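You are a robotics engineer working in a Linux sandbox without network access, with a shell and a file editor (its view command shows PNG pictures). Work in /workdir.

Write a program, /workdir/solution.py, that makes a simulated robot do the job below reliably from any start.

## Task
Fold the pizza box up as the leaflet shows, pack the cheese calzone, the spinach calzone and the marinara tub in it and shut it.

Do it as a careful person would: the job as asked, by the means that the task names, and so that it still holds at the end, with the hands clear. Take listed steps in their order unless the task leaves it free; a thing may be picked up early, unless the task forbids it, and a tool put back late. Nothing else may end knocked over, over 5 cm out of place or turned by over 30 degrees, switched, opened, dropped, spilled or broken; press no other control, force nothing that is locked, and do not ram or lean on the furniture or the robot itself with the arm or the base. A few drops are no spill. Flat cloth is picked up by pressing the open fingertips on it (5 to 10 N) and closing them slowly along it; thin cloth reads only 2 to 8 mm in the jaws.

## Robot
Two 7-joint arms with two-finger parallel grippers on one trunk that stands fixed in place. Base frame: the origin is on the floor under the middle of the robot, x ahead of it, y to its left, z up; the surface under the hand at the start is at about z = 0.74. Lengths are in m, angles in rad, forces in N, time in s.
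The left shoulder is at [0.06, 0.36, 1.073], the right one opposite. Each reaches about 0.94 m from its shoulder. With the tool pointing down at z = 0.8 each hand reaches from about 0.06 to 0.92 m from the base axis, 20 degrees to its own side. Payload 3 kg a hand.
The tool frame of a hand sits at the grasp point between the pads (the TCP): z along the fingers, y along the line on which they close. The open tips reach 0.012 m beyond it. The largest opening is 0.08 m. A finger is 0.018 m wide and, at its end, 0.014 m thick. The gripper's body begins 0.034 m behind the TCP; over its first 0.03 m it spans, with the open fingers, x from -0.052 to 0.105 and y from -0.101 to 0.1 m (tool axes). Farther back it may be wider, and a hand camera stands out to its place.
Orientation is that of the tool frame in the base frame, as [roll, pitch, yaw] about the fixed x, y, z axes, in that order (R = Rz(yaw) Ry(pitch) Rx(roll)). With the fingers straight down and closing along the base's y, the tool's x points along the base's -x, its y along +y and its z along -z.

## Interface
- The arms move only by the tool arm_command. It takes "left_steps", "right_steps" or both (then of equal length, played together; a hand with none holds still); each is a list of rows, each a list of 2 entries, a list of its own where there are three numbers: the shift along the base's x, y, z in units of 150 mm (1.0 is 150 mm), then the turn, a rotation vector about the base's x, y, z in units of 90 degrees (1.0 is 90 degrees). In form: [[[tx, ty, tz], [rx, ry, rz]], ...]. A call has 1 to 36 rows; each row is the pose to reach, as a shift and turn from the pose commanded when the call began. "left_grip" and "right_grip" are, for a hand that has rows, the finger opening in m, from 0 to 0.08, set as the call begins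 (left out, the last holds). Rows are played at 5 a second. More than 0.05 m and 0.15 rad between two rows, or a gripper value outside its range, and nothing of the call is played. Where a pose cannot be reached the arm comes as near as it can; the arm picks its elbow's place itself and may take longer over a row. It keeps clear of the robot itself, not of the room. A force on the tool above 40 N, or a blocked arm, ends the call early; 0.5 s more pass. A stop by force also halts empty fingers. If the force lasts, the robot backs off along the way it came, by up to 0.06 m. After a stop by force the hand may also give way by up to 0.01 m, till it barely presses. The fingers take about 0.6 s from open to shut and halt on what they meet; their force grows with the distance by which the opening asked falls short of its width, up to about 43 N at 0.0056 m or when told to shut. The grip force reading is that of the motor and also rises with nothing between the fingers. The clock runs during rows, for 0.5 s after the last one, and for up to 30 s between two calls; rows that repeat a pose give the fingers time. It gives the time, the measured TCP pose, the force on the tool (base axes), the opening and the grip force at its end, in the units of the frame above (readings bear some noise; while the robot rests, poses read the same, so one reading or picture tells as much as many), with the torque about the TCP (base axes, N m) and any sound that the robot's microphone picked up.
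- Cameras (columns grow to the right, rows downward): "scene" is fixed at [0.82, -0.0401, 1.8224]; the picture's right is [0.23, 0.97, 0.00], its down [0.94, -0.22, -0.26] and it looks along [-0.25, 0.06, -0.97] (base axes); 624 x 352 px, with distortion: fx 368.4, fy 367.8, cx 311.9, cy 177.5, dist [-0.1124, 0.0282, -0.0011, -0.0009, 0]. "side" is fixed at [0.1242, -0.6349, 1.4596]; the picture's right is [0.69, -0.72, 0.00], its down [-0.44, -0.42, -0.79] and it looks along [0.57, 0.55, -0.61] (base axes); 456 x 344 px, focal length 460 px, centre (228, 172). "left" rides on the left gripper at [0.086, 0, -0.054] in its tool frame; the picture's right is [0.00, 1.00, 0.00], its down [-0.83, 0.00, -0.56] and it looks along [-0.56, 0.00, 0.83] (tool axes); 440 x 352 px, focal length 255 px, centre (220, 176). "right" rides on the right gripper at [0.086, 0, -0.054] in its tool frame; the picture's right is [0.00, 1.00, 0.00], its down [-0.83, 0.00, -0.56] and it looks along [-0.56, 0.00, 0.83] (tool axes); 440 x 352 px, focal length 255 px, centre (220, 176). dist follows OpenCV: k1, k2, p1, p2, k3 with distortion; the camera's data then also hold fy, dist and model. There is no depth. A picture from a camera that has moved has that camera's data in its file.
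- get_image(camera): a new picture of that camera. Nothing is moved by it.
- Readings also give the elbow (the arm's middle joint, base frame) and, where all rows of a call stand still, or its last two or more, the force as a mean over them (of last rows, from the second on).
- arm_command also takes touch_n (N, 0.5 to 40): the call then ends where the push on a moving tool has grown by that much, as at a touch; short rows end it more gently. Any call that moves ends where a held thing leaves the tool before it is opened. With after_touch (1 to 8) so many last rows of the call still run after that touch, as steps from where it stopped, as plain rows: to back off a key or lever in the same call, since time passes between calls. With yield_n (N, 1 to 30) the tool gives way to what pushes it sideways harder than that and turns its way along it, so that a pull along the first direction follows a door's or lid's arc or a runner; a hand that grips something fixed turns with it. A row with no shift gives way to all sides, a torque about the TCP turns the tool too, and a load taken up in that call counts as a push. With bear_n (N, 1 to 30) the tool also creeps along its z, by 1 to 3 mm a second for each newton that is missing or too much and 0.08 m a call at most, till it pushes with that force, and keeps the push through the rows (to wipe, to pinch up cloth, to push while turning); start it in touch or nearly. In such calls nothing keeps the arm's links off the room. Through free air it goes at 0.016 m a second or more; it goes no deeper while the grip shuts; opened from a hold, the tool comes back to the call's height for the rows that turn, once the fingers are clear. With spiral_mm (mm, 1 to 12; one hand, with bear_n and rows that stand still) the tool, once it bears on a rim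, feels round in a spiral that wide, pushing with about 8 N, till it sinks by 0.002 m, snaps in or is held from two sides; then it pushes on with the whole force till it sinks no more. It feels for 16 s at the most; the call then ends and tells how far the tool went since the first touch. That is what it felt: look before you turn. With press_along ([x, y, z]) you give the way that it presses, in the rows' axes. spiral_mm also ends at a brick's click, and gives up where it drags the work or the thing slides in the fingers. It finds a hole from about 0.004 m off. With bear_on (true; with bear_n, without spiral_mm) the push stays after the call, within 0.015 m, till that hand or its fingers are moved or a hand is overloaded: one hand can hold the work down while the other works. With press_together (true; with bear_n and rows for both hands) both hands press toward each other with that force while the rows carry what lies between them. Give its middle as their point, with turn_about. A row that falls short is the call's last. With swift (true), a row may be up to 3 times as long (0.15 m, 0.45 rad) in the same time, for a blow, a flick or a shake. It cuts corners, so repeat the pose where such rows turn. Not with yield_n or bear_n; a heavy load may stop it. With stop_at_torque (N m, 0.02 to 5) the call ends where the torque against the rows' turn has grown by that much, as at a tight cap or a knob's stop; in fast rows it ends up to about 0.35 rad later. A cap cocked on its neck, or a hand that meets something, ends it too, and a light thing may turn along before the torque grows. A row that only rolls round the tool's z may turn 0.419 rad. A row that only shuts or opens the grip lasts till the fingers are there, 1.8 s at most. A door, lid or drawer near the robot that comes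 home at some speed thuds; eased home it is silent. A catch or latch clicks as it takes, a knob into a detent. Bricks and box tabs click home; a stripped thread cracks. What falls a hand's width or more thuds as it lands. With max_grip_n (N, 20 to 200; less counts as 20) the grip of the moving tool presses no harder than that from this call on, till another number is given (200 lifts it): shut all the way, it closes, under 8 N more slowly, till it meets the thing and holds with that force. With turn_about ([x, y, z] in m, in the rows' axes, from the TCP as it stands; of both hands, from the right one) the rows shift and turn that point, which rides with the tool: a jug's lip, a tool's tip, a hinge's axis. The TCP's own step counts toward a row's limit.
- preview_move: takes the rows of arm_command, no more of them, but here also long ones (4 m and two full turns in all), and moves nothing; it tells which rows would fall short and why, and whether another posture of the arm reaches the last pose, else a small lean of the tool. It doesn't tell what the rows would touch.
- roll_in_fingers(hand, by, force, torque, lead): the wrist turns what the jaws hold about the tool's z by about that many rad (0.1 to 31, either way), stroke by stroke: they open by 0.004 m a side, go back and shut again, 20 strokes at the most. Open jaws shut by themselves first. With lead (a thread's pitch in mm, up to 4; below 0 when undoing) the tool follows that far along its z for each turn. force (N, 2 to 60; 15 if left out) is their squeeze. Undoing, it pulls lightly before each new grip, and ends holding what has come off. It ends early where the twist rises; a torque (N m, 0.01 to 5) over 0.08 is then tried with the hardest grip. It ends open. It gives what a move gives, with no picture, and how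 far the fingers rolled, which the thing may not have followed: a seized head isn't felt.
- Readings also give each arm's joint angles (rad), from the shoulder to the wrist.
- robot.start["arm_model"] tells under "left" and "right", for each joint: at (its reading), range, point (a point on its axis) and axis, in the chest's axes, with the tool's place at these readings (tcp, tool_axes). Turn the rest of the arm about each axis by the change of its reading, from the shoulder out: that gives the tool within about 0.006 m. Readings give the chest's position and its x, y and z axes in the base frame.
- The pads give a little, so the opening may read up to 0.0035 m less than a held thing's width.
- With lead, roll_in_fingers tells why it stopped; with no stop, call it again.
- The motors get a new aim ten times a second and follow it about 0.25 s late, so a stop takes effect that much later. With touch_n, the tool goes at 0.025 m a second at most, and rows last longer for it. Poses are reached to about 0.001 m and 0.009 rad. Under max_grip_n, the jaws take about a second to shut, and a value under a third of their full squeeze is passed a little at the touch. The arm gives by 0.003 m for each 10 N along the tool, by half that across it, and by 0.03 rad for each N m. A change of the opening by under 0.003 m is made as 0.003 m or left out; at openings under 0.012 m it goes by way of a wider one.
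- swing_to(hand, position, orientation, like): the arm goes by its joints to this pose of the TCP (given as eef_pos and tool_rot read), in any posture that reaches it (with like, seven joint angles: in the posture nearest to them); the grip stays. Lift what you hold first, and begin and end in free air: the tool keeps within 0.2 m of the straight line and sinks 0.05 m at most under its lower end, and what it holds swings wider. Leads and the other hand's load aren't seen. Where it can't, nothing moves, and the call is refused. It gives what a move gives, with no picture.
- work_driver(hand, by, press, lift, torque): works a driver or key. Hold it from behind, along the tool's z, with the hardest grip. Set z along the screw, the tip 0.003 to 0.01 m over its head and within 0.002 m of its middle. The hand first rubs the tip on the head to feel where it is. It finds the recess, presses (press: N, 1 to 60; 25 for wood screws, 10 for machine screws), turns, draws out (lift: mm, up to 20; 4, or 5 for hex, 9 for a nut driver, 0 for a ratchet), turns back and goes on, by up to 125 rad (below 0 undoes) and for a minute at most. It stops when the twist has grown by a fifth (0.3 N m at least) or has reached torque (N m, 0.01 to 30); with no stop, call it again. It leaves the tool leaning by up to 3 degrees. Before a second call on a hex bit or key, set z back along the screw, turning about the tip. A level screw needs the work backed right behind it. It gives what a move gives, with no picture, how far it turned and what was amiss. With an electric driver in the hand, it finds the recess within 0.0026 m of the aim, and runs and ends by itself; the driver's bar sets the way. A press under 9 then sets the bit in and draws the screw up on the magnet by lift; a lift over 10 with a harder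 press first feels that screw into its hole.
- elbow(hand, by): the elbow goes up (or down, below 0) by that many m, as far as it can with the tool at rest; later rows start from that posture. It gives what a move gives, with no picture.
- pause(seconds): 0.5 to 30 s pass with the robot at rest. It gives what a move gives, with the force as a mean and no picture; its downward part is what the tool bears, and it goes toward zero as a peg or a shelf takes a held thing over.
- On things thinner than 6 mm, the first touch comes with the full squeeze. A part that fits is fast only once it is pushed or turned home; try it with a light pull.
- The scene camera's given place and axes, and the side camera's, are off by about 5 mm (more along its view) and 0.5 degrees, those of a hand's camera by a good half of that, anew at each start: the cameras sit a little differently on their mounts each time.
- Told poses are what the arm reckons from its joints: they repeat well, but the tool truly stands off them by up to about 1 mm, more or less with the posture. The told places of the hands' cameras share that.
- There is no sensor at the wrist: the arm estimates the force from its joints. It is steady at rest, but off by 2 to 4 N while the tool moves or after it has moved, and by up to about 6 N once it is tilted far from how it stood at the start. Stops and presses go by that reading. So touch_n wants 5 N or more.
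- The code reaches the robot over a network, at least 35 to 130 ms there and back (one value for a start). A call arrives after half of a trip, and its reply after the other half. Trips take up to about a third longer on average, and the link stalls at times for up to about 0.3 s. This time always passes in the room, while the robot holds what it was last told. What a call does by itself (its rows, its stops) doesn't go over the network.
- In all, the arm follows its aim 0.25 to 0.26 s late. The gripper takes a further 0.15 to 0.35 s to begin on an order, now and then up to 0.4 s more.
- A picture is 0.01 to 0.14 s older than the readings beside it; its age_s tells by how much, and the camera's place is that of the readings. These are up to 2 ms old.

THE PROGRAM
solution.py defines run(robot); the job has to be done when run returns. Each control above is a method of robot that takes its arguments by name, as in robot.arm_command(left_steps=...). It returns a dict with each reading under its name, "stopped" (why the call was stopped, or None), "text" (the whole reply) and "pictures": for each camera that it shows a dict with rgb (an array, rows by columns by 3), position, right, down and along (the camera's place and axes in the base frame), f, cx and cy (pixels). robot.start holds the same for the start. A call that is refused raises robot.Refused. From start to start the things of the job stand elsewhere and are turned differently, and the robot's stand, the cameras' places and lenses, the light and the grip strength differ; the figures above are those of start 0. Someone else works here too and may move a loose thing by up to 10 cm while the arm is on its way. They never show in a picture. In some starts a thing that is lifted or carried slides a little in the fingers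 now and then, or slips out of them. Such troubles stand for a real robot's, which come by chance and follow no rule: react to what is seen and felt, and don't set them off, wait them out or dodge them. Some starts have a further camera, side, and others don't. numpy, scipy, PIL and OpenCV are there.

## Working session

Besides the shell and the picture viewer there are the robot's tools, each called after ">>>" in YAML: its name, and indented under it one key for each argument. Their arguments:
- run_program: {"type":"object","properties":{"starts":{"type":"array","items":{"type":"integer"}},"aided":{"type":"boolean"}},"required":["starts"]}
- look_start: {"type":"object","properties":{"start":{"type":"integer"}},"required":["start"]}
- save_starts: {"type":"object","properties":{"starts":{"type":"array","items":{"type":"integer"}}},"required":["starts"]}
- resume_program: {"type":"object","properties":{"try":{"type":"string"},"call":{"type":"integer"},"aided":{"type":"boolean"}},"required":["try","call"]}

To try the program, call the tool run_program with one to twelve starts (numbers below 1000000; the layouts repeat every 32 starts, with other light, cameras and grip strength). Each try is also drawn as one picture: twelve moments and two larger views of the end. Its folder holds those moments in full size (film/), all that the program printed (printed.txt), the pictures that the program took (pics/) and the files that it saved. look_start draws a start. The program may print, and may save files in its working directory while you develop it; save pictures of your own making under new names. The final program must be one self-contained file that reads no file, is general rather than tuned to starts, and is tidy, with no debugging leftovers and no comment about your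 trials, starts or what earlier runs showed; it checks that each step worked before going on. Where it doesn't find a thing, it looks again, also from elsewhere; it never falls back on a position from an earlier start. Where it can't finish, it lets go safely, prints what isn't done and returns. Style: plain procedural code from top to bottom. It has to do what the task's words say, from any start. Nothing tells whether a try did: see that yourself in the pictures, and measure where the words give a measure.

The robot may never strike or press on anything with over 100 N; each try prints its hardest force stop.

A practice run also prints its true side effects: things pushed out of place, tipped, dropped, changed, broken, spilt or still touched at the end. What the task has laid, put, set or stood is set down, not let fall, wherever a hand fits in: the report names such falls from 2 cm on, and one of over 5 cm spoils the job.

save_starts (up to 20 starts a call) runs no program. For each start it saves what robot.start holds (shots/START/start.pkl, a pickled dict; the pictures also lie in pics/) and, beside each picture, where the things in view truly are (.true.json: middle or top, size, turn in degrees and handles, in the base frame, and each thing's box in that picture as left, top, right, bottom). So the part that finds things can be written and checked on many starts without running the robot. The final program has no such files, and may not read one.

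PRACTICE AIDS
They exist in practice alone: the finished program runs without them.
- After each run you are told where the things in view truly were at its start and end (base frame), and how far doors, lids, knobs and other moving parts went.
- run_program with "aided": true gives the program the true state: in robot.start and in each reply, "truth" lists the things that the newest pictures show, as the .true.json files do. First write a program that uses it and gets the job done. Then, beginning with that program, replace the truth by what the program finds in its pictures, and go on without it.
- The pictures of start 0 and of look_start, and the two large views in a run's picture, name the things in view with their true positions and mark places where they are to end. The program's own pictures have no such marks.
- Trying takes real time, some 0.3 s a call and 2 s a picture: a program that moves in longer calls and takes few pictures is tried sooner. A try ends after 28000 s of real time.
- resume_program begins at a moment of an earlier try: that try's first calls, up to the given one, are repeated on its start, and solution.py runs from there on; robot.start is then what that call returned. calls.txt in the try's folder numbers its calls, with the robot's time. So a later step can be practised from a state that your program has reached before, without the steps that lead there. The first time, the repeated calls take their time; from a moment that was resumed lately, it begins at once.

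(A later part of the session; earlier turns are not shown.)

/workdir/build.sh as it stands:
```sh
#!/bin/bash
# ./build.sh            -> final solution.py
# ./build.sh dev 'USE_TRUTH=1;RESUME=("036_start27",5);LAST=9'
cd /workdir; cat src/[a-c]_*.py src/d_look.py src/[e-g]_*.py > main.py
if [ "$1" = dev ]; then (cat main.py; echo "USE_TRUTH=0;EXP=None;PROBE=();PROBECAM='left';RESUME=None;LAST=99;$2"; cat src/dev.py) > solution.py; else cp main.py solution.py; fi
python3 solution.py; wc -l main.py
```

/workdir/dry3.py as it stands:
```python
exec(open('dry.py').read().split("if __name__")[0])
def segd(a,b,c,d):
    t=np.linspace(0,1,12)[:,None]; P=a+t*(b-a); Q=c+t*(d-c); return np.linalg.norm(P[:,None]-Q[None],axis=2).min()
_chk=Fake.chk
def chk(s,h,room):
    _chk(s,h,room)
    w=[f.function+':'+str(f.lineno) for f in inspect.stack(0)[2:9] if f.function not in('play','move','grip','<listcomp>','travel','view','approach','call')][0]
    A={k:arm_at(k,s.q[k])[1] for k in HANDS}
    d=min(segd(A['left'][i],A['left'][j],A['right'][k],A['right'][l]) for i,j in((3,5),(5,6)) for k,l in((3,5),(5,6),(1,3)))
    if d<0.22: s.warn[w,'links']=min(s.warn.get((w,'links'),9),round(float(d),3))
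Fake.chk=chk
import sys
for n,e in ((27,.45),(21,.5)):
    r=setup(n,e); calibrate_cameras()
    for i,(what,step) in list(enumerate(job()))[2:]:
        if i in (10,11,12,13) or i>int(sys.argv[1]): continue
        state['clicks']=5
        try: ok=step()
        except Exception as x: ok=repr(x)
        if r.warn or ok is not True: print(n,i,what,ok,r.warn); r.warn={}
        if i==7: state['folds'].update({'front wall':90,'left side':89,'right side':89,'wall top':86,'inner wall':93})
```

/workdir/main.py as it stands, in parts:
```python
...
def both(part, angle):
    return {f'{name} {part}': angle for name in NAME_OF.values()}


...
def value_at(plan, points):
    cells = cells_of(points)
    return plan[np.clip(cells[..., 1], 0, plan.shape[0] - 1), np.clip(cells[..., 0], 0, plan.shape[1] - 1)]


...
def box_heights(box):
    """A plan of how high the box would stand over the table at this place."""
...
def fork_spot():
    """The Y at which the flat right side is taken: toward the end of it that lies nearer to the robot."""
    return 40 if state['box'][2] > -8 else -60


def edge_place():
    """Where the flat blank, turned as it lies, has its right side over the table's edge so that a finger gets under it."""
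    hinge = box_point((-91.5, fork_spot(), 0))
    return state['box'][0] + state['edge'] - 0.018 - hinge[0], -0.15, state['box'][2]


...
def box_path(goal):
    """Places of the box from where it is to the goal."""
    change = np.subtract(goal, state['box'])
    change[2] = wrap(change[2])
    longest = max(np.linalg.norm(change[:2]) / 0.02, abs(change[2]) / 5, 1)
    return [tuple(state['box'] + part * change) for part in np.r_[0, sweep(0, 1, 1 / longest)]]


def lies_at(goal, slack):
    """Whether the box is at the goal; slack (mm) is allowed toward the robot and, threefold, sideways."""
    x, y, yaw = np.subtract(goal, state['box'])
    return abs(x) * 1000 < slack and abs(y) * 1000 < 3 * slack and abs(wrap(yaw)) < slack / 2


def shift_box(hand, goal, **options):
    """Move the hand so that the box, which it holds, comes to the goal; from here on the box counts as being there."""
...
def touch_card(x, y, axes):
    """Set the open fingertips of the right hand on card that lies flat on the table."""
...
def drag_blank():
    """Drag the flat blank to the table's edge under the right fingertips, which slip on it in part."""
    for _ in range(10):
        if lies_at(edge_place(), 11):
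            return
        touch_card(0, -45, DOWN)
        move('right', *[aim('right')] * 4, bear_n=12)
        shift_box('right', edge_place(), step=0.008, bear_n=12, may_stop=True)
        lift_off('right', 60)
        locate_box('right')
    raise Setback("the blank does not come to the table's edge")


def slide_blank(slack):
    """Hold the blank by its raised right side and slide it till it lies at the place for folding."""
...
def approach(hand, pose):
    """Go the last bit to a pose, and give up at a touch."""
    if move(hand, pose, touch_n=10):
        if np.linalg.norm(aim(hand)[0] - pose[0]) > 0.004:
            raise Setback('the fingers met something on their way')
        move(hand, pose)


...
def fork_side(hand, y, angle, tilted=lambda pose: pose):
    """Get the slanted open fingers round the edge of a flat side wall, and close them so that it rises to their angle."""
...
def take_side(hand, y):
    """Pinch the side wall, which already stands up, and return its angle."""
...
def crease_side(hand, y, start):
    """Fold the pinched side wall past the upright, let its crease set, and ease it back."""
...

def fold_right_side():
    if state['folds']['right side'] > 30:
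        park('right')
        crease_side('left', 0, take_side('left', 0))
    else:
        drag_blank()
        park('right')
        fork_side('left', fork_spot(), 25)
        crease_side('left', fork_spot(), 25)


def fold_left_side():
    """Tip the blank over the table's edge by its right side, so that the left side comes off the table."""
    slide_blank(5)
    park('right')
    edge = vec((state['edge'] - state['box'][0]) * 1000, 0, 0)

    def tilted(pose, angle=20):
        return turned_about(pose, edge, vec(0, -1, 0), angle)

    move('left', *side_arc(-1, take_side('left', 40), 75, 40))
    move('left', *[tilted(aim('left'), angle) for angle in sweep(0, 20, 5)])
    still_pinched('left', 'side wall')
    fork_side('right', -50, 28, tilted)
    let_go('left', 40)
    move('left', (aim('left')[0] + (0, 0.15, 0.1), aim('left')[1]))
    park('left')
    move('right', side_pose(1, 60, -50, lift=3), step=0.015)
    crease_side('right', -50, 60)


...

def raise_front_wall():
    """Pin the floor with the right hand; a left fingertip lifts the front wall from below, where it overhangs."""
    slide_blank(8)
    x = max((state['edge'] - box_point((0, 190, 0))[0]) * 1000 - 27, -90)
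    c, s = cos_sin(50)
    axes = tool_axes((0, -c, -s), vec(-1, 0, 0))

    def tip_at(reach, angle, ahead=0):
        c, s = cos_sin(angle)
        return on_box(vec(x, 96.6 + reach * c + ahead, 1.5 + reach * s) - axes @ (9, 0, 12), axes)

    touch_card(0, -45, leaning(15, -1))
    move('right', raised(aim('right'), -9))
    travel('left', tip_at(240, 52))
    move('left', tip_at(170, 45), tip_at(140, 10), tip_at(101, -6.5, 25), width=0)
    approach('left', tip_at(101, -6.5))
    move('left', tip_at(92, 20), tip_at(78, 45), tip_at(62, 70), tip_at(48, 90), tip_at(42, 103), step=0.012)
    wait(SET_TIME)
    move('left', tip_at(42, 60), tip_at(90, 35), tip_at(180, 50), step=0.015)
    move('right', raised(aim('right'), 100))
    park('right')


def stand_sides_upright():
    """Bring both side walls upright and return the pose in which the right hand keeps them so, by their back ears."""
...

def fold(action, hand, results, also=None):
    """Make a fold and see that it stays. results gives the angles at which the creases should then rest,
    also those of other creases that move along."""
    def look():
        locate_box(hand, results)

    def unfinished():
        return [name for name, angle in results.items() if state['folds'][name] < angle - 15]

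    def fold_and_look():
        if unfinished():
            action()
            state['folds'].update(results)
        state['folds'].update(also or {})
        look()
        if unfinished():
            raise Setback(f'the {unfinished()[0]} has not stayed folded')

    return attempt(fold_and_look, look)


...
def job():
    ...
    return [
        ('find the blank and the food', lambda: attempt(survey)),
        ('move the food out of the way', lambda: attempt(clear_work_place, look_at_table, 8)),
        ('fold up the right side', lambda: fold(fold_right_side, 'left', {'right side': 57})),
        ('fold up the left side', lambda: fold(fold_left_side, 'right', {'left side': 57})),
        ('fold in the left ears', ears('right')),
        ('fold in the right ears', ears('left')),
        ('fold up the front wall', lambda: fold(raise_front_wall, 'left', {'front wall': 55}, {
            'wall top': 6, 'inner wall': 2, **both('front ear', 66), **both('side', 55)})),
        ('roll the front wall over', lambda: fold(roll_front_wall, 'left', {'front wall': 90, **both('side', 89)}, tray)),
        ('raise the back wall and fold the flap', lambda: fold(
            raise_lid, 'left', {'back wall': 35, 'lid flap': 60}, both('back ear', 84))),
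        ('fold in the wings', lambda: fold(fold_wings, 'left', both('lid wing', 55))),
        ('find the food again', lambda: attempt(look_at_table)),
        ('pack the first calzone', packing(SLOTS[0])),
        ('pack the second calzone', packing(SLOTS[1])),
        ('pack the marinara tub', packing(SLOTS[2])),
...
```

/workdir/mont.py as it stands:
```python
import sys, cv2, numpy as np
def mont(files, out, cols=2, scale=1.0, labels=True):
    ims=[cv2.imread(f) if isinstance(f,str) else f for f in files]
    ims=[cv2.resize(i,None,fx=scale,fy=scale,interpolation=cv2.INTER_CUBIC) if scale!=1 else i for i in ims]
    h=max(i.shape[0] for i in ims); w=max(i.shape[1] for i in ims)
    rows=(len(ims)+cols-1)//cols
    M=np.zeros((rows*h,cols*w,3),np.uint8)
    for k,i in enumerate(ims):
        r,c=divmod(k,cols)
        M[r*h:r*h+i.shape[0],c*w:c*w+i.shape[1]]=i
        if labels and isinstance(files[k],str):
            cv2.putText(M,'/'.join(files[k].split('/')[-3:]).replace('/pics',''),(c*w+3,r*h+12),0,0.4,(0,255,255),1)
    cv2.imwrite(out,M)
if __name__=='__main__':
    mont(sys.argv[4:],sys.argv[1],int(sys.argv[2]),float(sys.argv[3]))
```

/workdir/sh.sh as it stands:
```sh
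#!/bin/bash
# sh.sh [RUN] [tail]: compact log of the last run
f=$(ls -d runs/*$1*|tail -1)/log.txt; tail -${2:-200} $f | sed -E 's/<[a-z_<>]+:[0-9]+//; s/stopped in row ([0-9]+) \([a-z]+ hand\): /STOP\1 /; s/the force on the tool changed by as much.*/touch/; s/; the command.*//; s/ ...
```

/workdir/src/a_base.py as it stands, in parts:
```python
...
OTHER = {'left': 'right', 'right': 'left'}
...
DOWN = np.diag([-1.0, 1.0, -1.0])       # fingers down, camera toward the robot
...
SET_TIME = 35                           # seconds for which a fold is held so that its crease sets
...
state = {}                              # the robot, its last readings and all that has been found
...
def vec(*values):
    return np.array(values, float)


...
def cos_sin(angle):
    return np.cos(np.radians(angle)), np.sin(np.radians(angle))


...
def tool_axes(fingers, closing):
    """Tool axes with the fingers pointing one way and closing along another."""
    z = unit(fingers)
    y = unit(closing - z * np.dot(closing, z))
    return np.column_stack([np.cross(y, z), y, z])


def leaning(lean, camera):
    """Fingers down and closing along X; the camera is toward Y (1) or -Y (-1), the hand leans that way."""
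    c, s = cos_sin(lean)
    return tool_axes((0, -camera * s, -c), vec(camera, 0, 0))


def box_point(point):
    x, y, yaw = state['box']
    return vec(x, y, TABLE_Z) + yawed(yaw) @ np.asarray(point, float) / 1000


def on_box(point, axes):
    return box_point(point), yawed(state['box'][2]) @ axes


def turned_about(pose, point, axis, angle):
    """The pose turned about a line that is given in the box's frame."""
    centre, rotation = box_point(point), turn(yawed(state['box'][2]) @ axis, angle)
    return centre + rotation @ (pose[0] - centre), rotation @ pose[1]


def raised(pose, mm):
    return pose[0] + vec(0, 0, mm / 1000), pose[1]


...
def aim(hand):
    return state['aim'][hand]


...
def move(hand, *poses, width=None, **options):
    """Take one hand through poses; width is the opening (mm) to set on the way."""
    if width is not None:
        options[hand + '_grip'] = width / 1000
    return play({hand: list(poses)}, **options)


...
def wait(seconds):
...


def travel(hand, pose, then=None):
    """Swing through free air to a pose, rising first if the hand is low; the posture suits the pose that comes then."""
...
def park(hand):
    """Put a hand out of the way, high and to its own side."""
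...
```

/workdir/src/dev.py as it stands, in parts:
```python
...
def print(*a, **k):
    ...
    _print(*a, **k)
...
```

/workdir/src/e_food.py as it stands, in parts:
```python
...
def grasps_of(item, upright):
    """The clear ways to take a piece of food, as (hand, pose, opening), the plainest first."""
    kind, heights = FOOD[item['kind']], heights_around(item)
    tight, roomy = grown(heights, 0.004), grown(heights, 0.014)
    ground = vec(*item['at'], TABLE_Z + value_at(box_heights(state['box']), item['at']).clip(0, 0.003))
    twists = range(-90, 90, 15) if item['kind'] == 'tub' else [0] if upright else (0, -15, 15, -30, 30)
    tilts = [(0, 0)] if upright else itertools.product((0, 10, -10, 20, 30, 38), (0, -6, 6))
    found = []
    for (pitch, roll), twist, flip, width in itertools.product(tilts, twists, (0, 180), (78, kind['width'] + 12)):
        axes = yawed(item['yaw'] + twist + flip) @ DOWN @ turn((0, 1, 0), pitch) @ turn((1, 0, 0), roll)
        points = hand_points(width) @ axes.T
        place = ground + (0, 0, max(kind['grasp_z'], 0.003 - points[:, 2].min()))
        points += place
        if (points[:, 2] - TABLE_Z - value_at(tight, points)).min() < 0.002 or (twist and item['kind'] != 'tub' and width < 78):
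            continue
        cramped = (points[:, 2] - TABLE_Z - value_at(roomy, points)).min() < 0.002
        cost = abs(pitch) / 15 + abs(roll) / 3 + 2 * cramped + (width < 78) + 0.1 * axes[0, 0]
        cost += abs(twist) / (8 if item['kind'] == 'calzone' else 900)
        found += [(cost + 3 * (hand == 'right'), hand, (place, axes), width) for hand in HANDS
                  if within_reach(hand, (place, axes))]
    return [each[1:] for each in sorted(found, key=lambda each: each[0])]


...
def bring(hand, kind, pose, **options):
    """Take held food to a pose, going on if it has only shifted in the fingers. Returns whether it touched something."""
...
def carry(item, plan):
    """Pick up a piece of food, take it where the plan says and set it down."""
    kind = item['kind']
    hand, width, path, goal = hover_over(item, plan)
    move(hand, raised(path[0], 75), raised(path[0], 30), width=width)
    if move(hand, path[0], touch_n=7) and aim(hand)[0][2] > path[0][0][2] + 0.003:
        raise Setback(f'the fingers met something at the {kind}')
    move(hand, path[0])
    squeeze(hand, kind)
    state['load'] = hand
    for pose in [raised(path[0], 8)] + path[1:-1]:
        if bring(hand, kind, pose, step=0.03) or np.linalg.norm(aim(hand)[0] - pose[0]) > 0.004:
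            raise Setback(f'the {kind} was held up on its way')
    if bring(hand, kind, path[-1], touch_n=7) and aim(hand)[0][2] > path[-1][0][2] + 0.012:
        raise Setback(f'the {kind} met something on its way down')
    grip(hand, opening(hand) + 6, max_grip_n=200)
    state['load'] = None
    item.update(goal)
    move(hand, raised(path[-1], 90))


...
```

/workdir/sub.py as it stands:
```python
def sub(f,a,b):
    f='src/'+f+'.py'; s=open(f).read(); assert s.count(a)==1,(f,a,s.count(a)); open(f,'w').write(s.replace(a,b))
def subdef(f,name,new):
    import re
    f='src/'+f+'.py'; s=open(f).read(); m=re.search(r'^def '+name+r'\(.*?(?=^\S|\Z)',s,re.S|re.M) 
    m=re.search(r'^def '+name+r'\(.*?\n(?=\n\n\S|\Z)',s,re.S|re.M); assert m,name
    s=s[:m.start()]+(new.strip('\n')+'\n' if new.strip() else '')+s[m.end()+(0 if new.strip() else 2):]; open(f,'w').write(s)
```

```bash
cd /workdir && python3 - <<'EOF'
import pickle,glob
for s in (0,1,4,21):
    for f in sorted(glob.glob(f'runs/057_start{s}/looks/*.pkl')):
        p=pickle.load(open(f,'rb'))
        if p['step'] in (5,6) and p['id']%1==0:
            F={k[10:]:v['now'] for k,v in p['T'].items() if 'now' in v and ('ear' in k or 'side' in k or 'front wall' in k) and k in p['now']}
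            print(s,p['id'],p['step'],{k.replace('left ','L').replace('right ','R'):v for k,v in sorted(F.items())})
EOF
ls runs/057_start0/film
```

```text
0 24 5 {'front wall': 0.1, 'Lback ear': 54.8, 'Lfront ear': 55.0, 'Lside': 59.5, 'Rback ear': 55.0, 'Rfront ear': 55.0, 'Rside': 61.3}
0 25 5 {'front wall': 0.1, 'Lback ear': 54.8, 'Lfront ear': 55.0, 'Lside': 59.5, 'Rback ear': 55.0, 'Rfront ear': 55.0, 'Rside': 61.3}
0 26 6 {'front wall': 31.5, 'Lback ear': 54.8, 'Lfront ear': 62.9, 'Lside': 54.8, 'Rback ear': 55.0, 'Rfront ear': 63.5, 'Rside': 56.2}
0 27 6 {'front wall': 31.5, 'Lback ear': 54.8, 'Lfront ear': 62.9, 'Lside': 54.8, 'Rback ear': 55.0, 'Rfront ear': 63.5, 'Rside': 56.2}
0 28 6 {'front wall': 40.4, 'Lback ear': 54.8, 'Lfront ear': 63.0, 'Lside': 54.3, 'Rback ear': 55.1, 'Rfront ear': 63.5, 'Rside': 55.7}
0 29 6 {'front wall': 40.4, 'Lback ear': 54.8, 'Lfront ear': 63.0, 'Lside': 54.3, 'Rback ear': 55.1, 'Rfront ear': 63.5, 'Rside': 55.7}
0 30 6 {'front wall': 40.4, 'Lback ear': 54.8, 'Lfront ear': 63.0, 'Lside': 54.3, 'Rback ear': 55.1, 'Rfront ear': 63.5, 'Rside': 55.7}
0 31 6 {'front wall': 40.4, 'Lback ear': 54.8, 'Lfront ear': 63.0, 'Lside': 54.3, 'Rback ear': 55.1, 'Rfront ear': 63.5, 'Rside': 55.7}
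1 25 5 {'front wall': 0.4, 'Lback ear': 54.6, 'Lfront ear': 55.2, 'Lside': 59.6, 'Rback ear': 55.4, 'Rfront ear': 54.2, 'Rside': 60.7}
1 26 5 {'front wall': 0.4, 'Lback ear': 54.6, 'Lfront ear': 55.2, 'Lside': 59.6, 'Rback ear': 55.4, 'Rfront ear': 54.2, 'Rside': 60.7}
1 27 6 {'front wall': 35.8, 'Lback ear': 54.6, 'Lfront ear': 63.6, 'Lside': 55.0, 'Rback ear': 55.4, 'Rfront ear': 63.1, 'Rside': 55.5}
1 28 6 {'front wall': 35.8, 'Lback ear': 54.6, 'Lfront ear': 63.6, 'Lside': 55.0, 'Rback ear': 55.4, 'Rfront ear': 63.1, 'Rside': 55.5}
1 29 6 {'front wall': 38.7, 'Lback ear': 54.6, 'Lfront ear': 63.6, 'Lside': 54.3, 'Rback ear': 55.4, 'Rfront ear': 63.1, 'Rside': 54.9}
1 30 6 {'front wall': 38.7, 'Lback ear': 54.6, 'Lfront ear': 63.6, 'Lside': 54.3, 'Rback ear': 55.4, 'Rfront ear': 63.1, 'Rside': 54.9}
1 31 6 {'front wall': 38.7, 'Lback ear': 54.6, 'Lfront ear': 63.6, 'Lside': 54.3, 'Rback ear': 55.4, 'Rfront ear': 63.1, 'Rside': 54.9}
1 32 6 {'front wall': 38.7, 'Lback ear': 54.6, 'Lfront ear': 63.6, 'Lside': 54.3, 'Rback ear': 55.4, 'Rfront ear': 63.1, 'Rside': 54.9}
4 33 5 {'front wall': 0.1, 'Lback ear': 54.8, 'Lfront ear': 55.0, 'Lside': 60.4, 'Rback ear': 54.9, 'Rfront ear': 54.5, 'Rside': 60.7}
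4 34 5 {'front wall': 0.1, 'Lback ear': 54.8, 'Lfront ear': 55.0, 'Lside': 60.4, 'Rback ear': 54.9, 'Rfront ear': 54.5, 'Rside': 60.7}
4 35 6 {'front wall': 55.7, 'Lback ear': 54.9, 'Lfront ear': 67.1, 'Lside': 55.5, 'Rback ear': 54.9, 'Rfront ear': 67.1, 'Rside': 55.5}
4 36 6 {'front wall': 55.7, 'Lback ear': 54.9, 'Lfront ear': 67.1, 'Lside': 55.5, 'Rback ear': 54.9, 'Rfront ear': 67.1, 'Rside': 55.5}
21 32 5 {'front wall': 0.2, 'Lback ear': 55.2, 'Lfront ear': 55.0, 'Lside': 60.0, 'Rback ear': 54.9, 'Rfront ear': 55.3, 'Rside': 60.6}
21 33 5 {'front wall': 0.2, 'Lback ear': 55.2, 'Lfront ear': 55.0, 'Lside': 60.0, 'Rback ear': 54.9, 'Rfront ear': 55.3, 'Rside': 60.6}
21 34 6 {'front wall': 56.9, 'Lback ear': 55.2, 'Lfront ear': 67.0, 'Lside': 53.3, 'Rback ear': 54.9, 'Rfront ear': 67.0, 'Rside': 53.3}
21 35 6 {'front wall': 56.9, 'Lback ear': 55.2, 'Lfront ear': 67.0, 'Lside': 53.3, 'Rback ear': 54.9, 'Rfront ear': 67.0, 'Rside': 53.3}
00_0s.png
01_40s.png
02_64s.png
03_99s.png
04_126s.png
05_187s.png
06_235s.png
07_319s.png
08_443s.png
09_619s.png
10_767s.png
11_924s.png
```

```bash
cd /workdir && grep -h "passed its limit" runs/057_start{4,21}/log.txt | cut -c1-160; W=170 ./sh.sh 057_start21 900 | sed -n '/STEP 2/,/STEP 3/p' | grep -E 'FIT|drag|shift|lift_off|touch' | head -40;  W=170 ./sh.sh 057_start21 900 | sed -n '/STEP 11/,/STEP 12/p' | grep -E 'FOOD|carry|squeeze|bring|PRINT|hover' | head -40
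```

```text
[136] shift_box:1055<drag_blank:1074  R(3.6 -45.4 15.2) F(-0.4 0.1 0.0) op70.1/0.0 stopped in row 28 (right hand): the force on the tool passed its limit at 40 
[108] shift_box:1055<drag_blank:1074  R(13.2 -74.3 15.3) F(-2.9 1.1 1.4) op69.9/0.0 stopped in row 28 (right hand): the force on the tool passed its limit at 40
[105] touch_card:1062 R(0.3 -45.7 30.1) F(-1.6 2.4 1.4) op69.9/0
[106] touch_card:1063 R(-0.3 -45.6 15) F(-0.4 1.1 3) op69.9/0 STOP1 touch
[107] drag_blank:1073 R(0.4 -45.7 15.2) F(-4.3 2.2 12.8) op69.9/0.1
[108] shift_box:1055 R(13.2 -74.3 15.3) F(-2.9 1.1 1.4) op69.9/0 STOP28 the force on the tool passed its limit at 40 N 
[109] lift_off:254 R(13.4 -74.4 74.7) F(-1.3 2.2 1.5) op69.9/0
FIT [14, 15] share 0.98 at (665.3 -266.8 16.1) err (-0.2 0.9 0.1) {} TRUE {}
[119] touch_card:1062 R(-0.1 -45.3 30.7) F(-1.7 2.7 0.4) op69.9/0.1
[120] touch_card:1063 R(-0.5 -45.2 15.2) F(-2 1.5 0.2) op69.9/0.1 STOP1 touch
[121] drag_blank:1073 R(-0.3 -45.3 15) F(-6.6 1.7 12.3) op69.9/0.1
[122] shift_box:1055 R(2.3 -46.6 15) F(-1.5 -3.4 11.4) op69.3/0
[123] lift_off:254 R(-0.5 -45 68.6) F(-1.7 0.6 -0.5) op69.9/0
FIT [16, 17] share 0.96 at (629.9 -221.1 16.5) err (-0.7 0.7 -0.5) {} TRUE {}
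[133] touch_card:1062 R(-0.1 -45.4 29.8) F(-2.2 0.8 2) op69.9/0
[134] touch_card:1063 R(0 -45.4 15.2) F(-1.7 0.5 1.8) op69.9/0.2 STOP1 touch
[135] drag_blank:1073 R(0.2 -45.5 15) F(-6.1 0.8 12.3) op69.9/0.1
[136] shift_box:1055 R(2 -46 14.9) F(-1.1 -4.4 12.5) op69.1/0.1
[137] lift_off:254 R(-0.2 -44.6 69.1) F(-1 0.5 -0.8) op69.9/0
FIT [18, 19] share 0.96 at (609.9 -193 16.7) err (0.3 0.7 -0.3) {} TRUE {}
[147] touch_card:1062 R(0.7 -44.4 29.9) F(-1.8 0.4 0.4) op69.9/0.1
[148] touch_card:1063 R(0.6 -45 15.2) F(-2.1 1.9 1.1) op69.9/0.1 STOP1 touch
[149] drag_blank:1073 R(1 -45 15) F(-6.4 2.3 11.9) op69.9/0.1
[150] shift_box:1055 R(2.7 -46.7 15.1) F(-1.3 -1.4 10.3) op70.1/0.6
[151] lift_off:254 R(0.2 -45.5 69.7) F(-2 1.6 1.3) op69.9/0
FIT [20, 21] share 0.97 at (597.6 -175.3 16.7) err (0.1 1.4 -0.3) {} TRUE {}
[161] touch_card:1062 R(-0.2 -44.6 29.7) F(-2 0.7 0.3) op69.9/0
[162] touch_card:1063 R(-0.2 -44.7 15.1) F(-2.3 2.3 1.3) op69.9/0.1 STOP1 touch
[163] drag_blank:1073 R(-0 -44.8 15) F(-6.6 2.1 12) op69.9/0
[164] shift_box:1055 R(2.9 -47.2 15.2) F(-1 -1.3 15.1) op69.9/0
[165] lift_off:254 R(-0.1 -45 68.8) F(-2.4 1.1 1.7) op69.9/0
FIT [22, 23] share 0.97 at (590.3 -161.1 16.8) err (0.7 1.6 -0.2) {} TRUE {}
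FIT [24, 25] share 0.97 at (589.2 -161.2 16.9) err (0.6 1.5 -0.1) {r side: (55, 55.9)} TRUE {}
[507] hover_over:920 L(-280.2 16.9 91.3) F(0.1 0.5 1.3) op79.8/0.1
[510] carry:944 L(-285.9 17.6 46.3) F(-0.1 -0.4 1) op79.8/0
[511] carry:945 L(-285.3 17.4 17.4) F(-0.9 -1.2 0.6) op79.8/0.1
[512] carry:947 L(-285.5 17.1 16.2) F(-0.7 -0.3 1.2) op79.8/0.1
[513] squeeze:895 L(-285.4 17.2 16.2) F(-0.8 -0.4 1.1) op55.6/0.1
[514] squeeze:897 L(-285.4 17.2 16.3) F(-0.7 -0.3 1.2) op49.8/0.1
[515] squeeze:898 L(-285.5 17.2 16.3) F(-0.7 -0.3 1.1) op44.7/0
[517] squeeze:897 L(-285.4 17.2 16.3) F(-0.6 -0.3 1.1) op47.7/0
[518] squeeze:898 L(-285.4 17.2 16.3) F(-0.8 -0.3 1.2) op42.6/0.1
[520] squeeze:897 L(-285.4 17.2 16.2) F(-0.8 -0.3 1.1) op46.6/0
[521] squeeze:898 L(-285.4 17.2 16.3) F(-0.8 -0.3 1.2) op41.8/0.1
[523] squeeze:897 L(-285.4 17.2 16.3) F(-0.8 -0.3 1.2) op45.8/0
[524] squeeze:898 L(-285.4 17.2 16.2) F(-0.7 -0.3 1.2) op40.7/0
[526] squeeze:897 L(-285.5 17.2 16.2) F(-0.7 -0.3 1.2) op43.7/0
[527] squeeze:898 L(-285.5 17.2 16.2) F(-0.8 -0.2 1.2) op38.6/0.3
[529] squeeze:897 L(-285.4 17.2 16.3) F(-0.8 -0.2 1.1) op42.6/0.1
[530] squeeze:898 L(-285.5 17.2 16.2) F(-0.8 -0.2 1.2) op37.8/0
[532] squeeze:897 L(-285.4 17.2 16.3) F(-0.8 -0.3 1.1) op40.7/0
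[533] squeeze:898 L(-285.5 17.2 16.3) F(-0.7 -0.3 1.2) op35.7/0.1
[535] squeeze:897 L(-285.4 17.2 16.3) F(-0.9 -0.3 1.2) op39.7/0.1
[536] squeeze:898 L(-285.5 17.2 16.3) F(-0.9 -0.2 1.2) op34.7/0
PRINT Setback: the calzone is not in the fingers
FOOD [49, 50] True c(591 196.6)133e(-1 -3.4) t(707.5 193.1)0e(-2.5 -1.9) c(754.1 279)140e(-2.9 -5)
[551] hover_over:920 L(-198.4 -10.5 91.1) F(-1.3 -0.1 1.1) op79.8/0
[554] carry:944 L(-202.2 -10.4 46.1) F(-0.9 0 0.2) op79.8/0
[555] carry:945 L(-202.5 -10.1 16) F(-0.4 0.1 1.4) op79.8/0
[556] carry:947 L(-202.5 -10.3 16.1) F(-0.4 0.1 1.5) op79.8/0.1
[557] squeeze:895 L(-202.5 -10.2 16.1) F(-0.4 0.1 1.5) op55.6/0.1
[558] squeeze:897 L(-202.5 -10.2 16.1) F(-0.4 0 1.5) op49.8/0
[559] squeeze:898 L(-202.6 -10.2 16.1) F(-0.7 -0.1 1.2) op45.8/5.8
[561] bring:932 L(-202.4 -10.9 23.5) F(-0.5 -0.1 0.2) op45.8/5.4
[562] bring:932 L(-202.6 -11.2 81.2) F(-0.2 0.8 -1.4) op45.8/4.9
[563] bring:932 L(-147.2 -15.6 83.6) F(0.1 -0.1 -0.5) op45.8/6
[564] bring:932 L(-91.3 -21.4 85.2) F(-1.3 -0.1 0.3) op45.8/5.3
[565] bring:932 L(-36.2 -26.4 87.4) F(-1.2 -0.3 0.1) op45.8/5
[566] bring:932 L(-36.2 -26.4 21.4) F(0.2 -0.7 1.1) op45.8/4.8
[567] carry:955 L(-36.3 -26.3 21.1) F(0.1 -0.7 1.7) op51.7/0.1
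[568] carry:958 L(-36.7 -26.3 110.8) F(-0.6 -0.5 0) op51.7/0.1
FOOD [52, 53] True c(571.8 34.4)-1e(-1.2 0.4) t(707.7 193.3)0e(-2.3 -1.7) c(753.1 279.8)141e(-3.9 -4.2)
```

```bash
cd /workdir && cat > p.py <<'EOF'
from sub import *
subdef('f_fold','raise_front_wall','''
def raise_front_wall():
    """Pin the floor with the right hand; a left fingertip lifts the front wall from below, where it overhangs."""
    def tip_at(reach, angle, pitch=50, ahead=0):
        c, s = cos_sin(pitch)
        axes = tool_axes((0, -c, -s), vec(-1, 0, 0))
        c, s = cos_sin(angle)
        return on_box(vec(x, 96.6 + reach * c + ahead, 1.5 + reach * s) - axes @ (9, 0, 12), axes)

    slide_blank(8)
    x = max((state['edge'] - box_point((0, 190, 0))[0]) * 1000 - 27, -90)
    touch_card(0, -45, leaning(15, -1))
    move('right', raised(aim('right'), -9))
    travel('left', tip_at(240, 52))
    move('left', tip_at(170, 45), tip_at(140, 10), tip_at(101, -6.5, ahead=25), width=0)
    approach('left', tip_at(101, -6.5))
    # the hand flattens as the wall rises, so that the wall's end stays clear of the palm
    rising = [tip_at(92, 20), tip_at(80, 45, 45), tip_at(70, 60, 32), tip_at(58, 76, 26), tip_at(46, 90, 30)]
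    move('left', *rising, tip_at(42, 103, 34), step=0.012, twist=0.07)
    wait(SET_TIME)
    move('left', *rising[:0:-1], tip_at(180, 50), step=0.015)
    move('right', raised(aim('right'), 100))
    park('right')
''')
sub('f_fold','''    for _ in range(10):
        if lies_at(edge_place(), 11):
            return
        touch_card(0, -45, DOWN)
        move('right', *[aim('right')] * 4, bear_n=12)
        shift_box('right', edge_place(), step=0.008, bear_n=12, may_stop=True)''','''    for _ in range(12):
        if lies_at(edge_place(), 11):
            return
        touch_card(0, -45, DOWN)
        move('right', *[aim('right')] * 4, bear_n=12)
        shift_box('right', box_path(edge_place())[:8][-1], step=0.008, bear_n=12, may_stop=True)''')
EOF
PYTHONPATH=. python3 p.py; ./build.sh >/dev/null; python3 dry3.py 6 | cut -c1-400; ./build.sh dev 'RESUME=[["057_start0","057_start1"],6];LAST=7'
```

```text
27 4 fold in the left ears True {('fold_ear:1229', 'links'): 0.179, ('fold_ear:1226', 'links'): 0.219, ('fold_ear:1227', 'links'): 0.206, ('pinch:243', 'links'): 0.206, ('fold_ear:1233', 'links'): 0.215}
27 5 fold in the right ears True {('fold_ear:1225', 'links'): 0.196, ('fold_ear:1226', 'links'): 0.205, ('fold_ear:1229', 'links'): 0.216}
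21 4 fold in the left ears True {('fold_ear:1226', 'links'): 0.2, ('fold_ear:1227', 'links'): 0.188, ('pinch:243', 'links'): 0.188, ('fold_ear:1229', 'links'): 0.172, ('fold_ear:1233', 'links'): 0.21, ('let_go:1132', 'links'): 0.219}
21 5 fold in the right ears True {('fold_ear:1225', 'links'): 0.188, ('fold_ear:1226', 'links'): 0.198, ('fold_ear:1229', 'links'): 0.217}
1615 main.py
```

>>> resume_program:
  try: "057_start0"
  call: 229
  aided: true

```text
start 0: the program ran to its end; ended at 732 s after 64 calls; force stops 0; side effects: none; picture: runs/058_start0/film.png
truly, at the start (base frame, m): pizza box middle [0.648, -0.045, 0.741], turned -171.0 degrees; cheese calzone middle [0.571, 0.257, 0.753], turned 79.0 degrees; pizza box inside top [0.649, -0.047, 0.743], turned -171.0 degrees; spinach calzone middle [0.804, 0.272, 0.753], turned 83.0 degrees; marinara tub middle [0.675, 0.302, 0.754], turned -108.0 degrees; pizza box back wall middle [0.667, -0.167, 0.741], turned to -0.0 degrees (shut 90.0, open 0.0); pizza box right back ear middle [0.55, -0.184, 0.741], turned to 0.0 degrees (shut 90.0, open 0.0); pizza box lid middle [0.685, -0.283, 0.741], turned to 0.0 degrees (shut 90.0, open 0.0); pizza box right lid wing middle [0.579, -0.303, 0.741], turned to 0.0 degrees (shut 90.0, open 0.0); pizza box right side middle [0.532, -0.063, 0.741], turned to 0.0 degrees (shut 90.0, open 0.0); pizza box inner wall middle [0.621, 0.136, 0.741], turned to -0.0 degrees (shut 90.0, open 0.0); pizza box left back ear middle [0.784, -0.148, 0.741], turned to 0.0 degrees (shut 90.0, open 0.0); pizza box left lid wing middle [0.792, -0.27, 0.741], turned to 0.0 degrees (shut 90.0, open 0.0); pizza box wall top middle [0.625, 0.107, 0.741],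 turned to -0.0 degrees (shut 90.0, open 0.0); pizza box left side middle [0.765, -0.027, 0.741], turned to 0.0 degrees (shut 90.0, open 0.0); pizza box lid flap middle [0.702, -0.395, 0.741], turned to 0.0 degrees (shut 90.0, open 0.0)
truly, at the end (base frame, m): pizza box middle [0.508, -0.152, 0.742], turned -180.0 degrees; cheese calzone middle [0.571, 0.257, 0.753], turned 79.0 degrees; pizza box inside top [0.508, -0.153, 0.743], turned -180.0 degrees; spinach calzone middle [0.804, 0.272, 0.753], turned 83.0 degrees; marinara tub middle [0.675, 0.302, 0.754], turned -108.0 degrees; pizza box wall top middle [0.508, -0.058, 0.795], turned to 89.5 degrees (shut 90.0, open 0.0); pizza box inner wall middle [0.508, -0.062, 0.768], turned to 89.7 degrees (shut 90.0, open 0.0); pizza box front wall middle [0.508, -0.055, 0.768], turned to 89.5 degrees (shut 90.0, open 0.0); pizza box right side middle [0.417, -0.152, 0.768], turned to 91.4 degrees (shut 90.0, open 0.0); pizza box right front ear middle [0.446, -0.058, 0.767], turned to 89.6 degrees (shut 90.0, open 0.0); pizza box left front ear middle [0.57, -0.058, 0.768], turned to 89.6 degrees (shut 90.0, open 0.0); pizza box left side middle [0.599, -0.151, 0.768], turned to 90.2 degrees (shut 90.0, open 0.0); pizza box right back ear middle [0.441, -0.263, 0.767], turned to 52.9 degrees (shut 90.0, open 0.0); pizza box left back ear middle [0.576, -0.262, 0.768], turned to 54.7 degrees (shut 90.0, open 0.0); pizza box back wall middle [0.508, -0.275, 0.742], turned to -0.0 degrees (shut 90.0, open 0.0); pizza box lid flap middle [0.509, -0.506, 0.742], turned to 0.1 degrees (shut 90.0, open 0.0)
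truly, parts that move: pizza box back wall turns from 90 (shut) to 0 (open) degrees: -0 at the start, -0.4 to 3.9 on the way, -0 at the end; pizza box right back ear turns from 90 (shut) to 0 (open) degrees: 0 at the start, 0 to 107.8 on the way, 52.9 at the end; pizza box lid turns from 90 (shut) to 0 (open) degrees: 0 at the start, -0.5 to 0.3 on the way, 0 at the end; pizza box right lid wing turns from 90 (shut) to 0 (open) degrees: 0 at the start, 0 to 0.1 on the way, 0.1 at the end; pizza box right side turns from 90 (shut) to 0 (open) degrees: 0 at the start, 0 to 104.4 on the way, 91.4 at the end; pizza box inner wall turns from 90 (shut) to 0 (open) degrees: -0 at the start, -0 to 113 on the way, 89.7 at the end; pizza box left back ear turns from 90 (shut) to 0 (open) degrees: 0 at the start, 0 to 108.3 on the way, 54.7 at the end; pizza box left lid wing turns from 90 (shut) to 0 (open) degrees: 0 at the start, 0 to 1.2 on the way, 0.8 at the end
```

```bash
cd /workdir; ./sh.sh | grep -v -E 'withdraw:|travel:|view:' | cut -c1-150
```

```text
==== STEP 6 call 231 t=588.7 cpu=1: fold up the front wall 
[234] touch_card:1062 R(0.2 -45.4 30) F(-1.9 0.4 -0.1) op70/0.1
[235] touch_card:1063 R(0.4 -44.8 17.3) F(-1.4 -0.9 1.5) op70/0.1 STOP1 touch
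[236] raise_front_wall:1264 R(0.5 -44.7 16.8) F(-4.1 -1.2 23.2) op70.3/1.2
[238] raise_front_wall:1266 L(-78.9 235.7 -7.5) F(-1.2 0.7 1.1) op0/31.5 R(0.6 -44.7 16.8) F(-4.4 -1.1 23.6) op70.3/1.2
[239] approach:1125 L(-80.1 213.3 -7.5) F(-1.8 4.3 0.1) op0/32 R(0.6 -44.7 16.8) F(-3.5 -1 22.6) op70.3/0.4
[240] raise_front_wall:1270 L(-77.8 104.5 41.8) F(1.9 6.3 0.8) op0/32.1 R(1.7 -46.5 16.7) F(-2.7 -3.2 21.8) op70.3/1
[243] raise_front_wall:1272 L(-78.6 227.1 142.5) F(0.7 0.1 -1.1) op0/31.1 R(1.9 -46.7 16.7) F(-2.3 -4.4 21.9) op70.3/0.9
[244] raise_front_wall:1273 R(-0.9 -45.5 108.4) F(-0.8 -0.6 -0.5) op70/0.1
FIT [1, 2] share 0.91 at (505.8 -151.6 0.8) err (0.8 2.2 -0.2) {front wall: (56, 56.6)} TRUE {}
==== STEP 7 call 255 t=664.1 cpu=2: roll the front wall over 
[259] take_side:1166 L(-130.7 45.1 56.5) F(-0.9 1.5 -0.1) op39.6/0
[260] approach:1125 L(-112.3 45.7 30.8) F(0.1 0.3 0.6) op39.6/0.1
[261] pinch:243 L(-112.3 45.7 31.1) F(0.1 0.2 0.9) op2.6/42.7
[262] stand_sides_upr:1285 L(-91 45.1 38.3) F(-0.9 1.1 -0.2) op2.6/42.8
[263] stand_sides_upr:1286 R(23.4 -108.3 38.9) F(-1.6 -0.1 1) op0/33.4
[264] stand_sides_upr:1287 R(-9.7 -109.5 19.8) F(0.5 -0.5 15.6) op0/33.2
[265] stand_sides_upr:1288 L(-91.1 45.5 38.3) F(-0.2 0.8 -0.2) op24.8/0 R(-10 -110.3 19.1) F(1.2 -3.3 14.2) op0/33.1
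[266] stand_sides_upr:1289 L(-96.1 46.1 131) F(-0.3 0.5 0.1) op24.8/0 R(-10.4 -110.4 19) F(0.1 -3.6 12.9) op0/33
[267] stand_sides_upr:1290 R(-9.4 -111.5 18.3) F(-2.1 -7.4 20.5) op0/33.6
[268] roll_front_wall:1315 L(0.7 214.1 73.9) F(0.7 0.9 -0.7) op39.6/0 R(-9.5 -111.1 18.2) F(-2.9 -5.4 20.9) op0/33.4
[269] roll_front_wall:1316 L(0.5 87.8 66.5) F(1.3 4.2 5) op39.3/0.1 R(-9.1 -109.6 18.8) F(-1.4 -2.2 22.6) op0/33.1
[270] roll_front_wall:1319 L(0.9 80 36.9) F(0.3 1.6 8.4) op39.9/1.9 R(-9.8 -109.6 18.4) F(-2.3 -3.1 23) op0/33.5
[271] close:1303 L(0.6 83.3 32.9) F(-1.1 3.5 6.8) op32.7/5.4 R(-9.8 -109.9 18.4) F(-2.2 -4 22.8) op0/33.5
[272] close:1303 L(1.7 86.3 32.8) F(0.3 1.4 1.6) op25.4/11 R(-9.3 -110.5 19.3) F(-2 0.4 2.9) op0/33.2 STOP3 the held thing l the tool
[273] close:1303 L(1.7 88.5 33) F(-2.6 10.1 15.4) op19.1/40.9 R(-8.7 -111 18.7) F(-1.7 -7.2 24.5) op0/33.5
[274] close:1303 L(2.3 92.1 32.5) F(1.6 7.9 10.4) op8.9/43 R(-8.6 -111.3 18.7) F(-2.4 -7.6 25.4) op0/33.2
[275] close:1303 L(1.5 92.5 32.5) F(2.6 -0.3 8.1) op8.9/43.2 R(-8.6 -111.1 18.7) F(-2.3 -6.7 25.7) op0/33.6
[276] close:1303 L(1.4 92.3 32.2) F(-0.8 1.9 9.4) op9.6/43.2 R(-8.6 -111 18.7) F(-2 -6.5 25.3) op0/33.5
[277] close:1303 L(1.3 92.1 31.8) F(-2.1 2.1 9.4) op11.6/43.5 R(-8.6 -110.9 18.7) F(-2 -6.1 25.4) op0/33.8 heard: click, click
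[278] roll_front_wall:1331 L(1.4 92.1 31.8) F(-2.5 2.2 9.9) op11.6/42.9 R(-8.9 -110.6 18.8) F(0.1 -5.7 15.2) op0/33.2
[279] press_tabs:1095 L(1.4 92 33) F(-1.7 0.2 0.1) op15.5/0 R(-9.1 -110.3 18.3) F(-0.8 -5.6 15.1) op0/33.3 l hand out of reach, approached as far as t
[280] press_tabs:1096 L(-0.5 92.3 22) F(-1.8 -2.5 5.9) op15.5/0.1 R(-9.3 -109.7 18.7) F(-0.6 -3.9 16.5) op0/33.4
[281] press_tabs:1097 L(-0.4 90.9 20.8) F(-7.2 2.3 30.9) op15.5/0.1 R(-9.4 -109.6 18.7) F(0.2 -3.9 15.4) op0/33.4
[282] lift_off:254 L(-1.2 95.3 29) F(-0.9 -0.1 -0.6) op15.5/0.1 R(-9.6 -110.2 18.1) F(-1 -5.2 14.2) op0/32.7
[283] roll_front_wall:1333 R(-9.3 -199.5 179.3) F(-1.2 -0.1 -0.2) op0/33.3
[285] let_go:1132 L(-1.2 95.2 29.2) F(-0.9 -0.3 0.7) op34.7/0
[286] let_go:1133 L(-2 94.7 99.3) F(-1.1 0.3 -2.2) op34.7/0
FIT [3, 4] share 0.85 at (507.1 -150.9 0.6) err (-0.9 2.9 0.6) {front wall: (90, 89.5), r side: (82, 91.4), l side: (89, 90.2)} TRUE {}
```

```bash
cd /workdir; grep -h -o "^\[[0-9]*\] [a-z_:0-9<]* \|left hand out of reach.*\|right hand out of reach.*" runs/058*/log.txt runs/057*/log.txt | grep -B1 "out of reach" | cut -c1-200; W=170 ./sh.sh 057_start0 400 | sed -n '/STEP 7/,$p' | grep -v -E 'travel:|view:' | tail -42 | cut -c1-150 | grep -v close:
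```

```text
[279] press_tabs:1095<roll_front_wall:1332 
left hand out of reach, approached as far as the arm can: row 1 (row 1: the arm can't take that pose from this posture; short by 0
--
[404] withdraw:1500<attempt:1518 
left hand out of reach, approached as far as the arm can: row 3 (row 3: the arm would meet the other arm; short by 0.017 m and 0.0
--
[379] withdraw:1500<attempt:1518 
left hand out of reach, approached as far as the arm can: row 3 (row 3: the arm would meet the other arm; short by 0.013 m and 0.0
PRINT Setback: the tabs have not clicked home
[402] withdraw:1497 L(0.3 93.9 27.4) F(-1.6 -1 0.3) op0/33.5 R(-10.4 -109.3 17.2) F(-0.8 -3 16) op0/33.5
[403] withdraw:1497 R(-10.4 -109.2 17.2) F(-0.8 -2.9 16.1) op0/33
[404] withdraw:1500 L(1 81.2 88.5) F(-0 -0.3 -0.6) op0/33.4 R(-10.4 -109.6 17) F(-0.8 -3.2 16.9) op0/33.4 l hand out of reach, approached as far as th
[405] withdraw:1500 R(-13 -128.9 87.5) F(-1.3 -0.3 -0.3) op0/33.4
PRINT Not done: roll the front wall over
```

```bash
cd /workdir && python3 - <<'EOF'
import pickle,glob,cv2,numpy as np
from mont import mont
ims=[]
for f in sorted(glob.glob('runs/0[34]*/looks/*.pkl')):
    p=pickle.load(open(f,'rb'))
    if p['by'][0]=='carry': print(f,p['by'][:2],p['width']); ims.append(p['rgb'][...,::-1].copy())
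mont(ims[-6:],'m.png',3,0.9)
EOF
```

```text
runs/036_start21/looks/011.pkl ['carry', 'clear_work_place'] 44.3
runs/036_start21/looks/013.pkl ['carry', 'clear_work_place'] 45.8
runs/036_start21/looks/015.pkl ['carry', 'clear_work_place'] 52.5
runs/036_start27/looks/011.pkl ['carry', 'clear_work_place'] 45.6
runs/036_start27/looks/023.pkl ['carry', 'clear_work_place'] 39.699999999999996
runs/036_start27/looks/025.pkl ['carry', 'clear_work_place'] 52.3
runs/038_start1/looks/011.pkl ['carry', 'clear_work_place'] 44.4
runs/038_start1/looks/013.pkl ['carry', 'clear_work_place'] 45.6
runs/038_start21/looks/011.pkl ['carry', 'clear_work_place'] 45.1
runs/038_start21/looks/013.pkl ['carry', 'clear_work_place'] 45.8
runs/038_start21/looks/015.pkl ['carry', 'clear_work_place'] 52.5
runs/038_start27/looks/011.pkl ['carry', 'clear_work_place'] 45.6
runs/038_start27/looks/013.pkl ['carry', 'clear_work_place'] 44.5
runs/038_start27/looks/015.pkl ['carry', 'clear_work_place'] 52.5
runs/041_start1/looks/011.pkl ['carry', 'clear_work_place'] 44.4
runs/041_start1/looks/013.pkl ['carry', 'clear_work_place'] 45.6
runs/041_start27/looks/011.pkl ['carry', 'clear_work_place'] 45.6
runs/041_start27/looks/013.pkl ['carry', 'clear_work_place'] 43.7
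runs/041_start27/looks/015.pkl ['carry', 'clear_work_place'] 52.5
runs/045_start27/looks/009.pkl ['carry', 'pack'] 45.8
runs/045_start27/looks/014.pkl ['carry', 'pack'] 44.1
runs/045_start27/looks/033.pkl ['carry', 'pack'] 52.1
```

View /workdir/m.png

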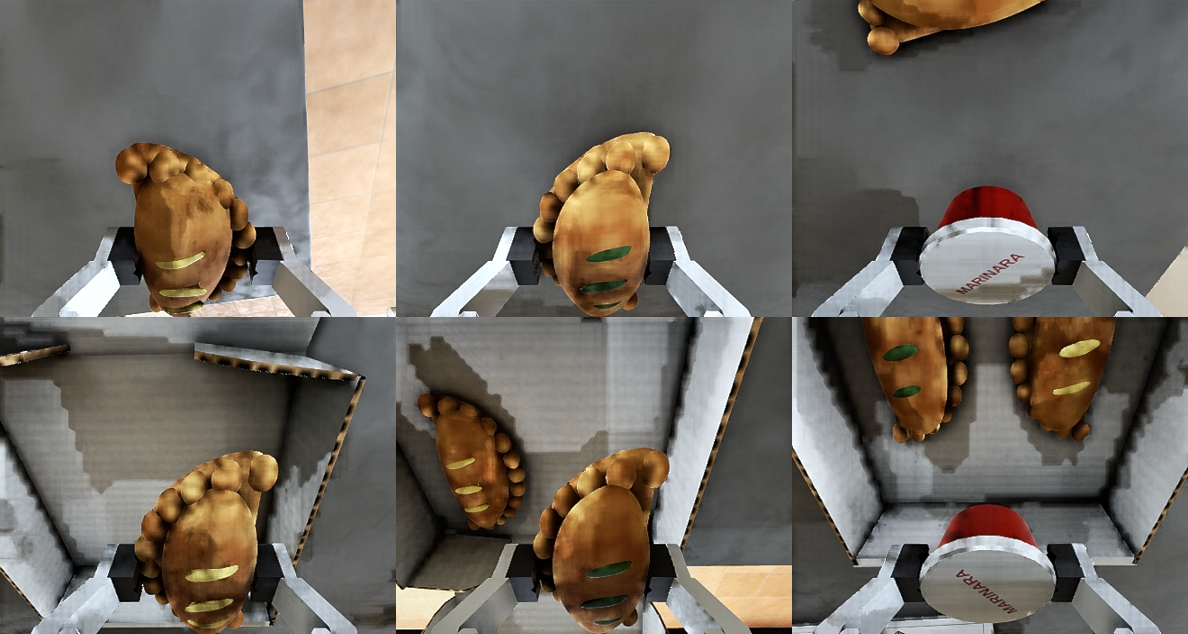

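```bash
cd /workdir && cat > p.py <<'EOF'
from sub import *
sub('e_food','''TABLE_Z + value_at(box_heights(state['box']), item['at']).clip(0, 0.003))''','''TABLE_Z + 0.0055 * (value_at(box_heights(state['box']), item['at']) > 0))''')
sub('e_food','''> path[-1][0][2] + 0.012:
        raise''','''> path[-1][0][2] + 0.012:
        for pose in path[-2:0:-1]:
            bring(hand, kind, pose, step=0.03)
        raise''')
subdef('f_fold','fold_right_side','''
def crease_side_again(hand):
    park(OTHER[hand])
    crease_side(hand, 0, take_side(hand, 0))


def fold_right_side():
    if state['folds']['right side'] > 30:
        return crease_side_again('left')
    drag_blank()
    park('right')
    fork_side('left', fork_spot(), 25)
    crease_side('left', fork_spot(), 25)
''')
sub('f_fold','''    slide_blank(5)
    park('right')
    edge = vec((state['edge'] - state['box'][0]) * 1000, 0, 0)

    def tilted(pose, angle=20):
        return turned_about(pose, edge, vec(0, -1, 0), angle)

''','''    def tilted(pose, angle=20):
        return turned_about(pose, edge, vec(0, -1, 0), angle)

    slide_blank(5)
    if state['folds']['left side'] > 30:
        return crease_side_again('right')
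    park('right')
    edge = vec((state['edge'] - state['box'][0]) * 1000, 0, 0)
''')
sub('g_run','''def fold(action, hand, results, also=None):
    """Make a fold and see that it stays. results gives the angles at which the creases should then rest,
    also those of other creases that move along."""''','''def fold(action, hand, results, also=None, slack=14):
    """Make a fold and see that it stays. results gives the angles at which the creases should then rest,
    to within slack; also gives those of other creases that move along."""''')
sub('g_run','< angle - 15]','< angle - slack]')
sub('g_run',"""**both('front ear', 66), **both('side', 55)})),""","""**both('front ear', 66), **both('side', 55)}, 6)),""")
EOF
PYTHONPATH=. python3 p.py; ./build.sh dev ''
```

```text
1621 main.py
```

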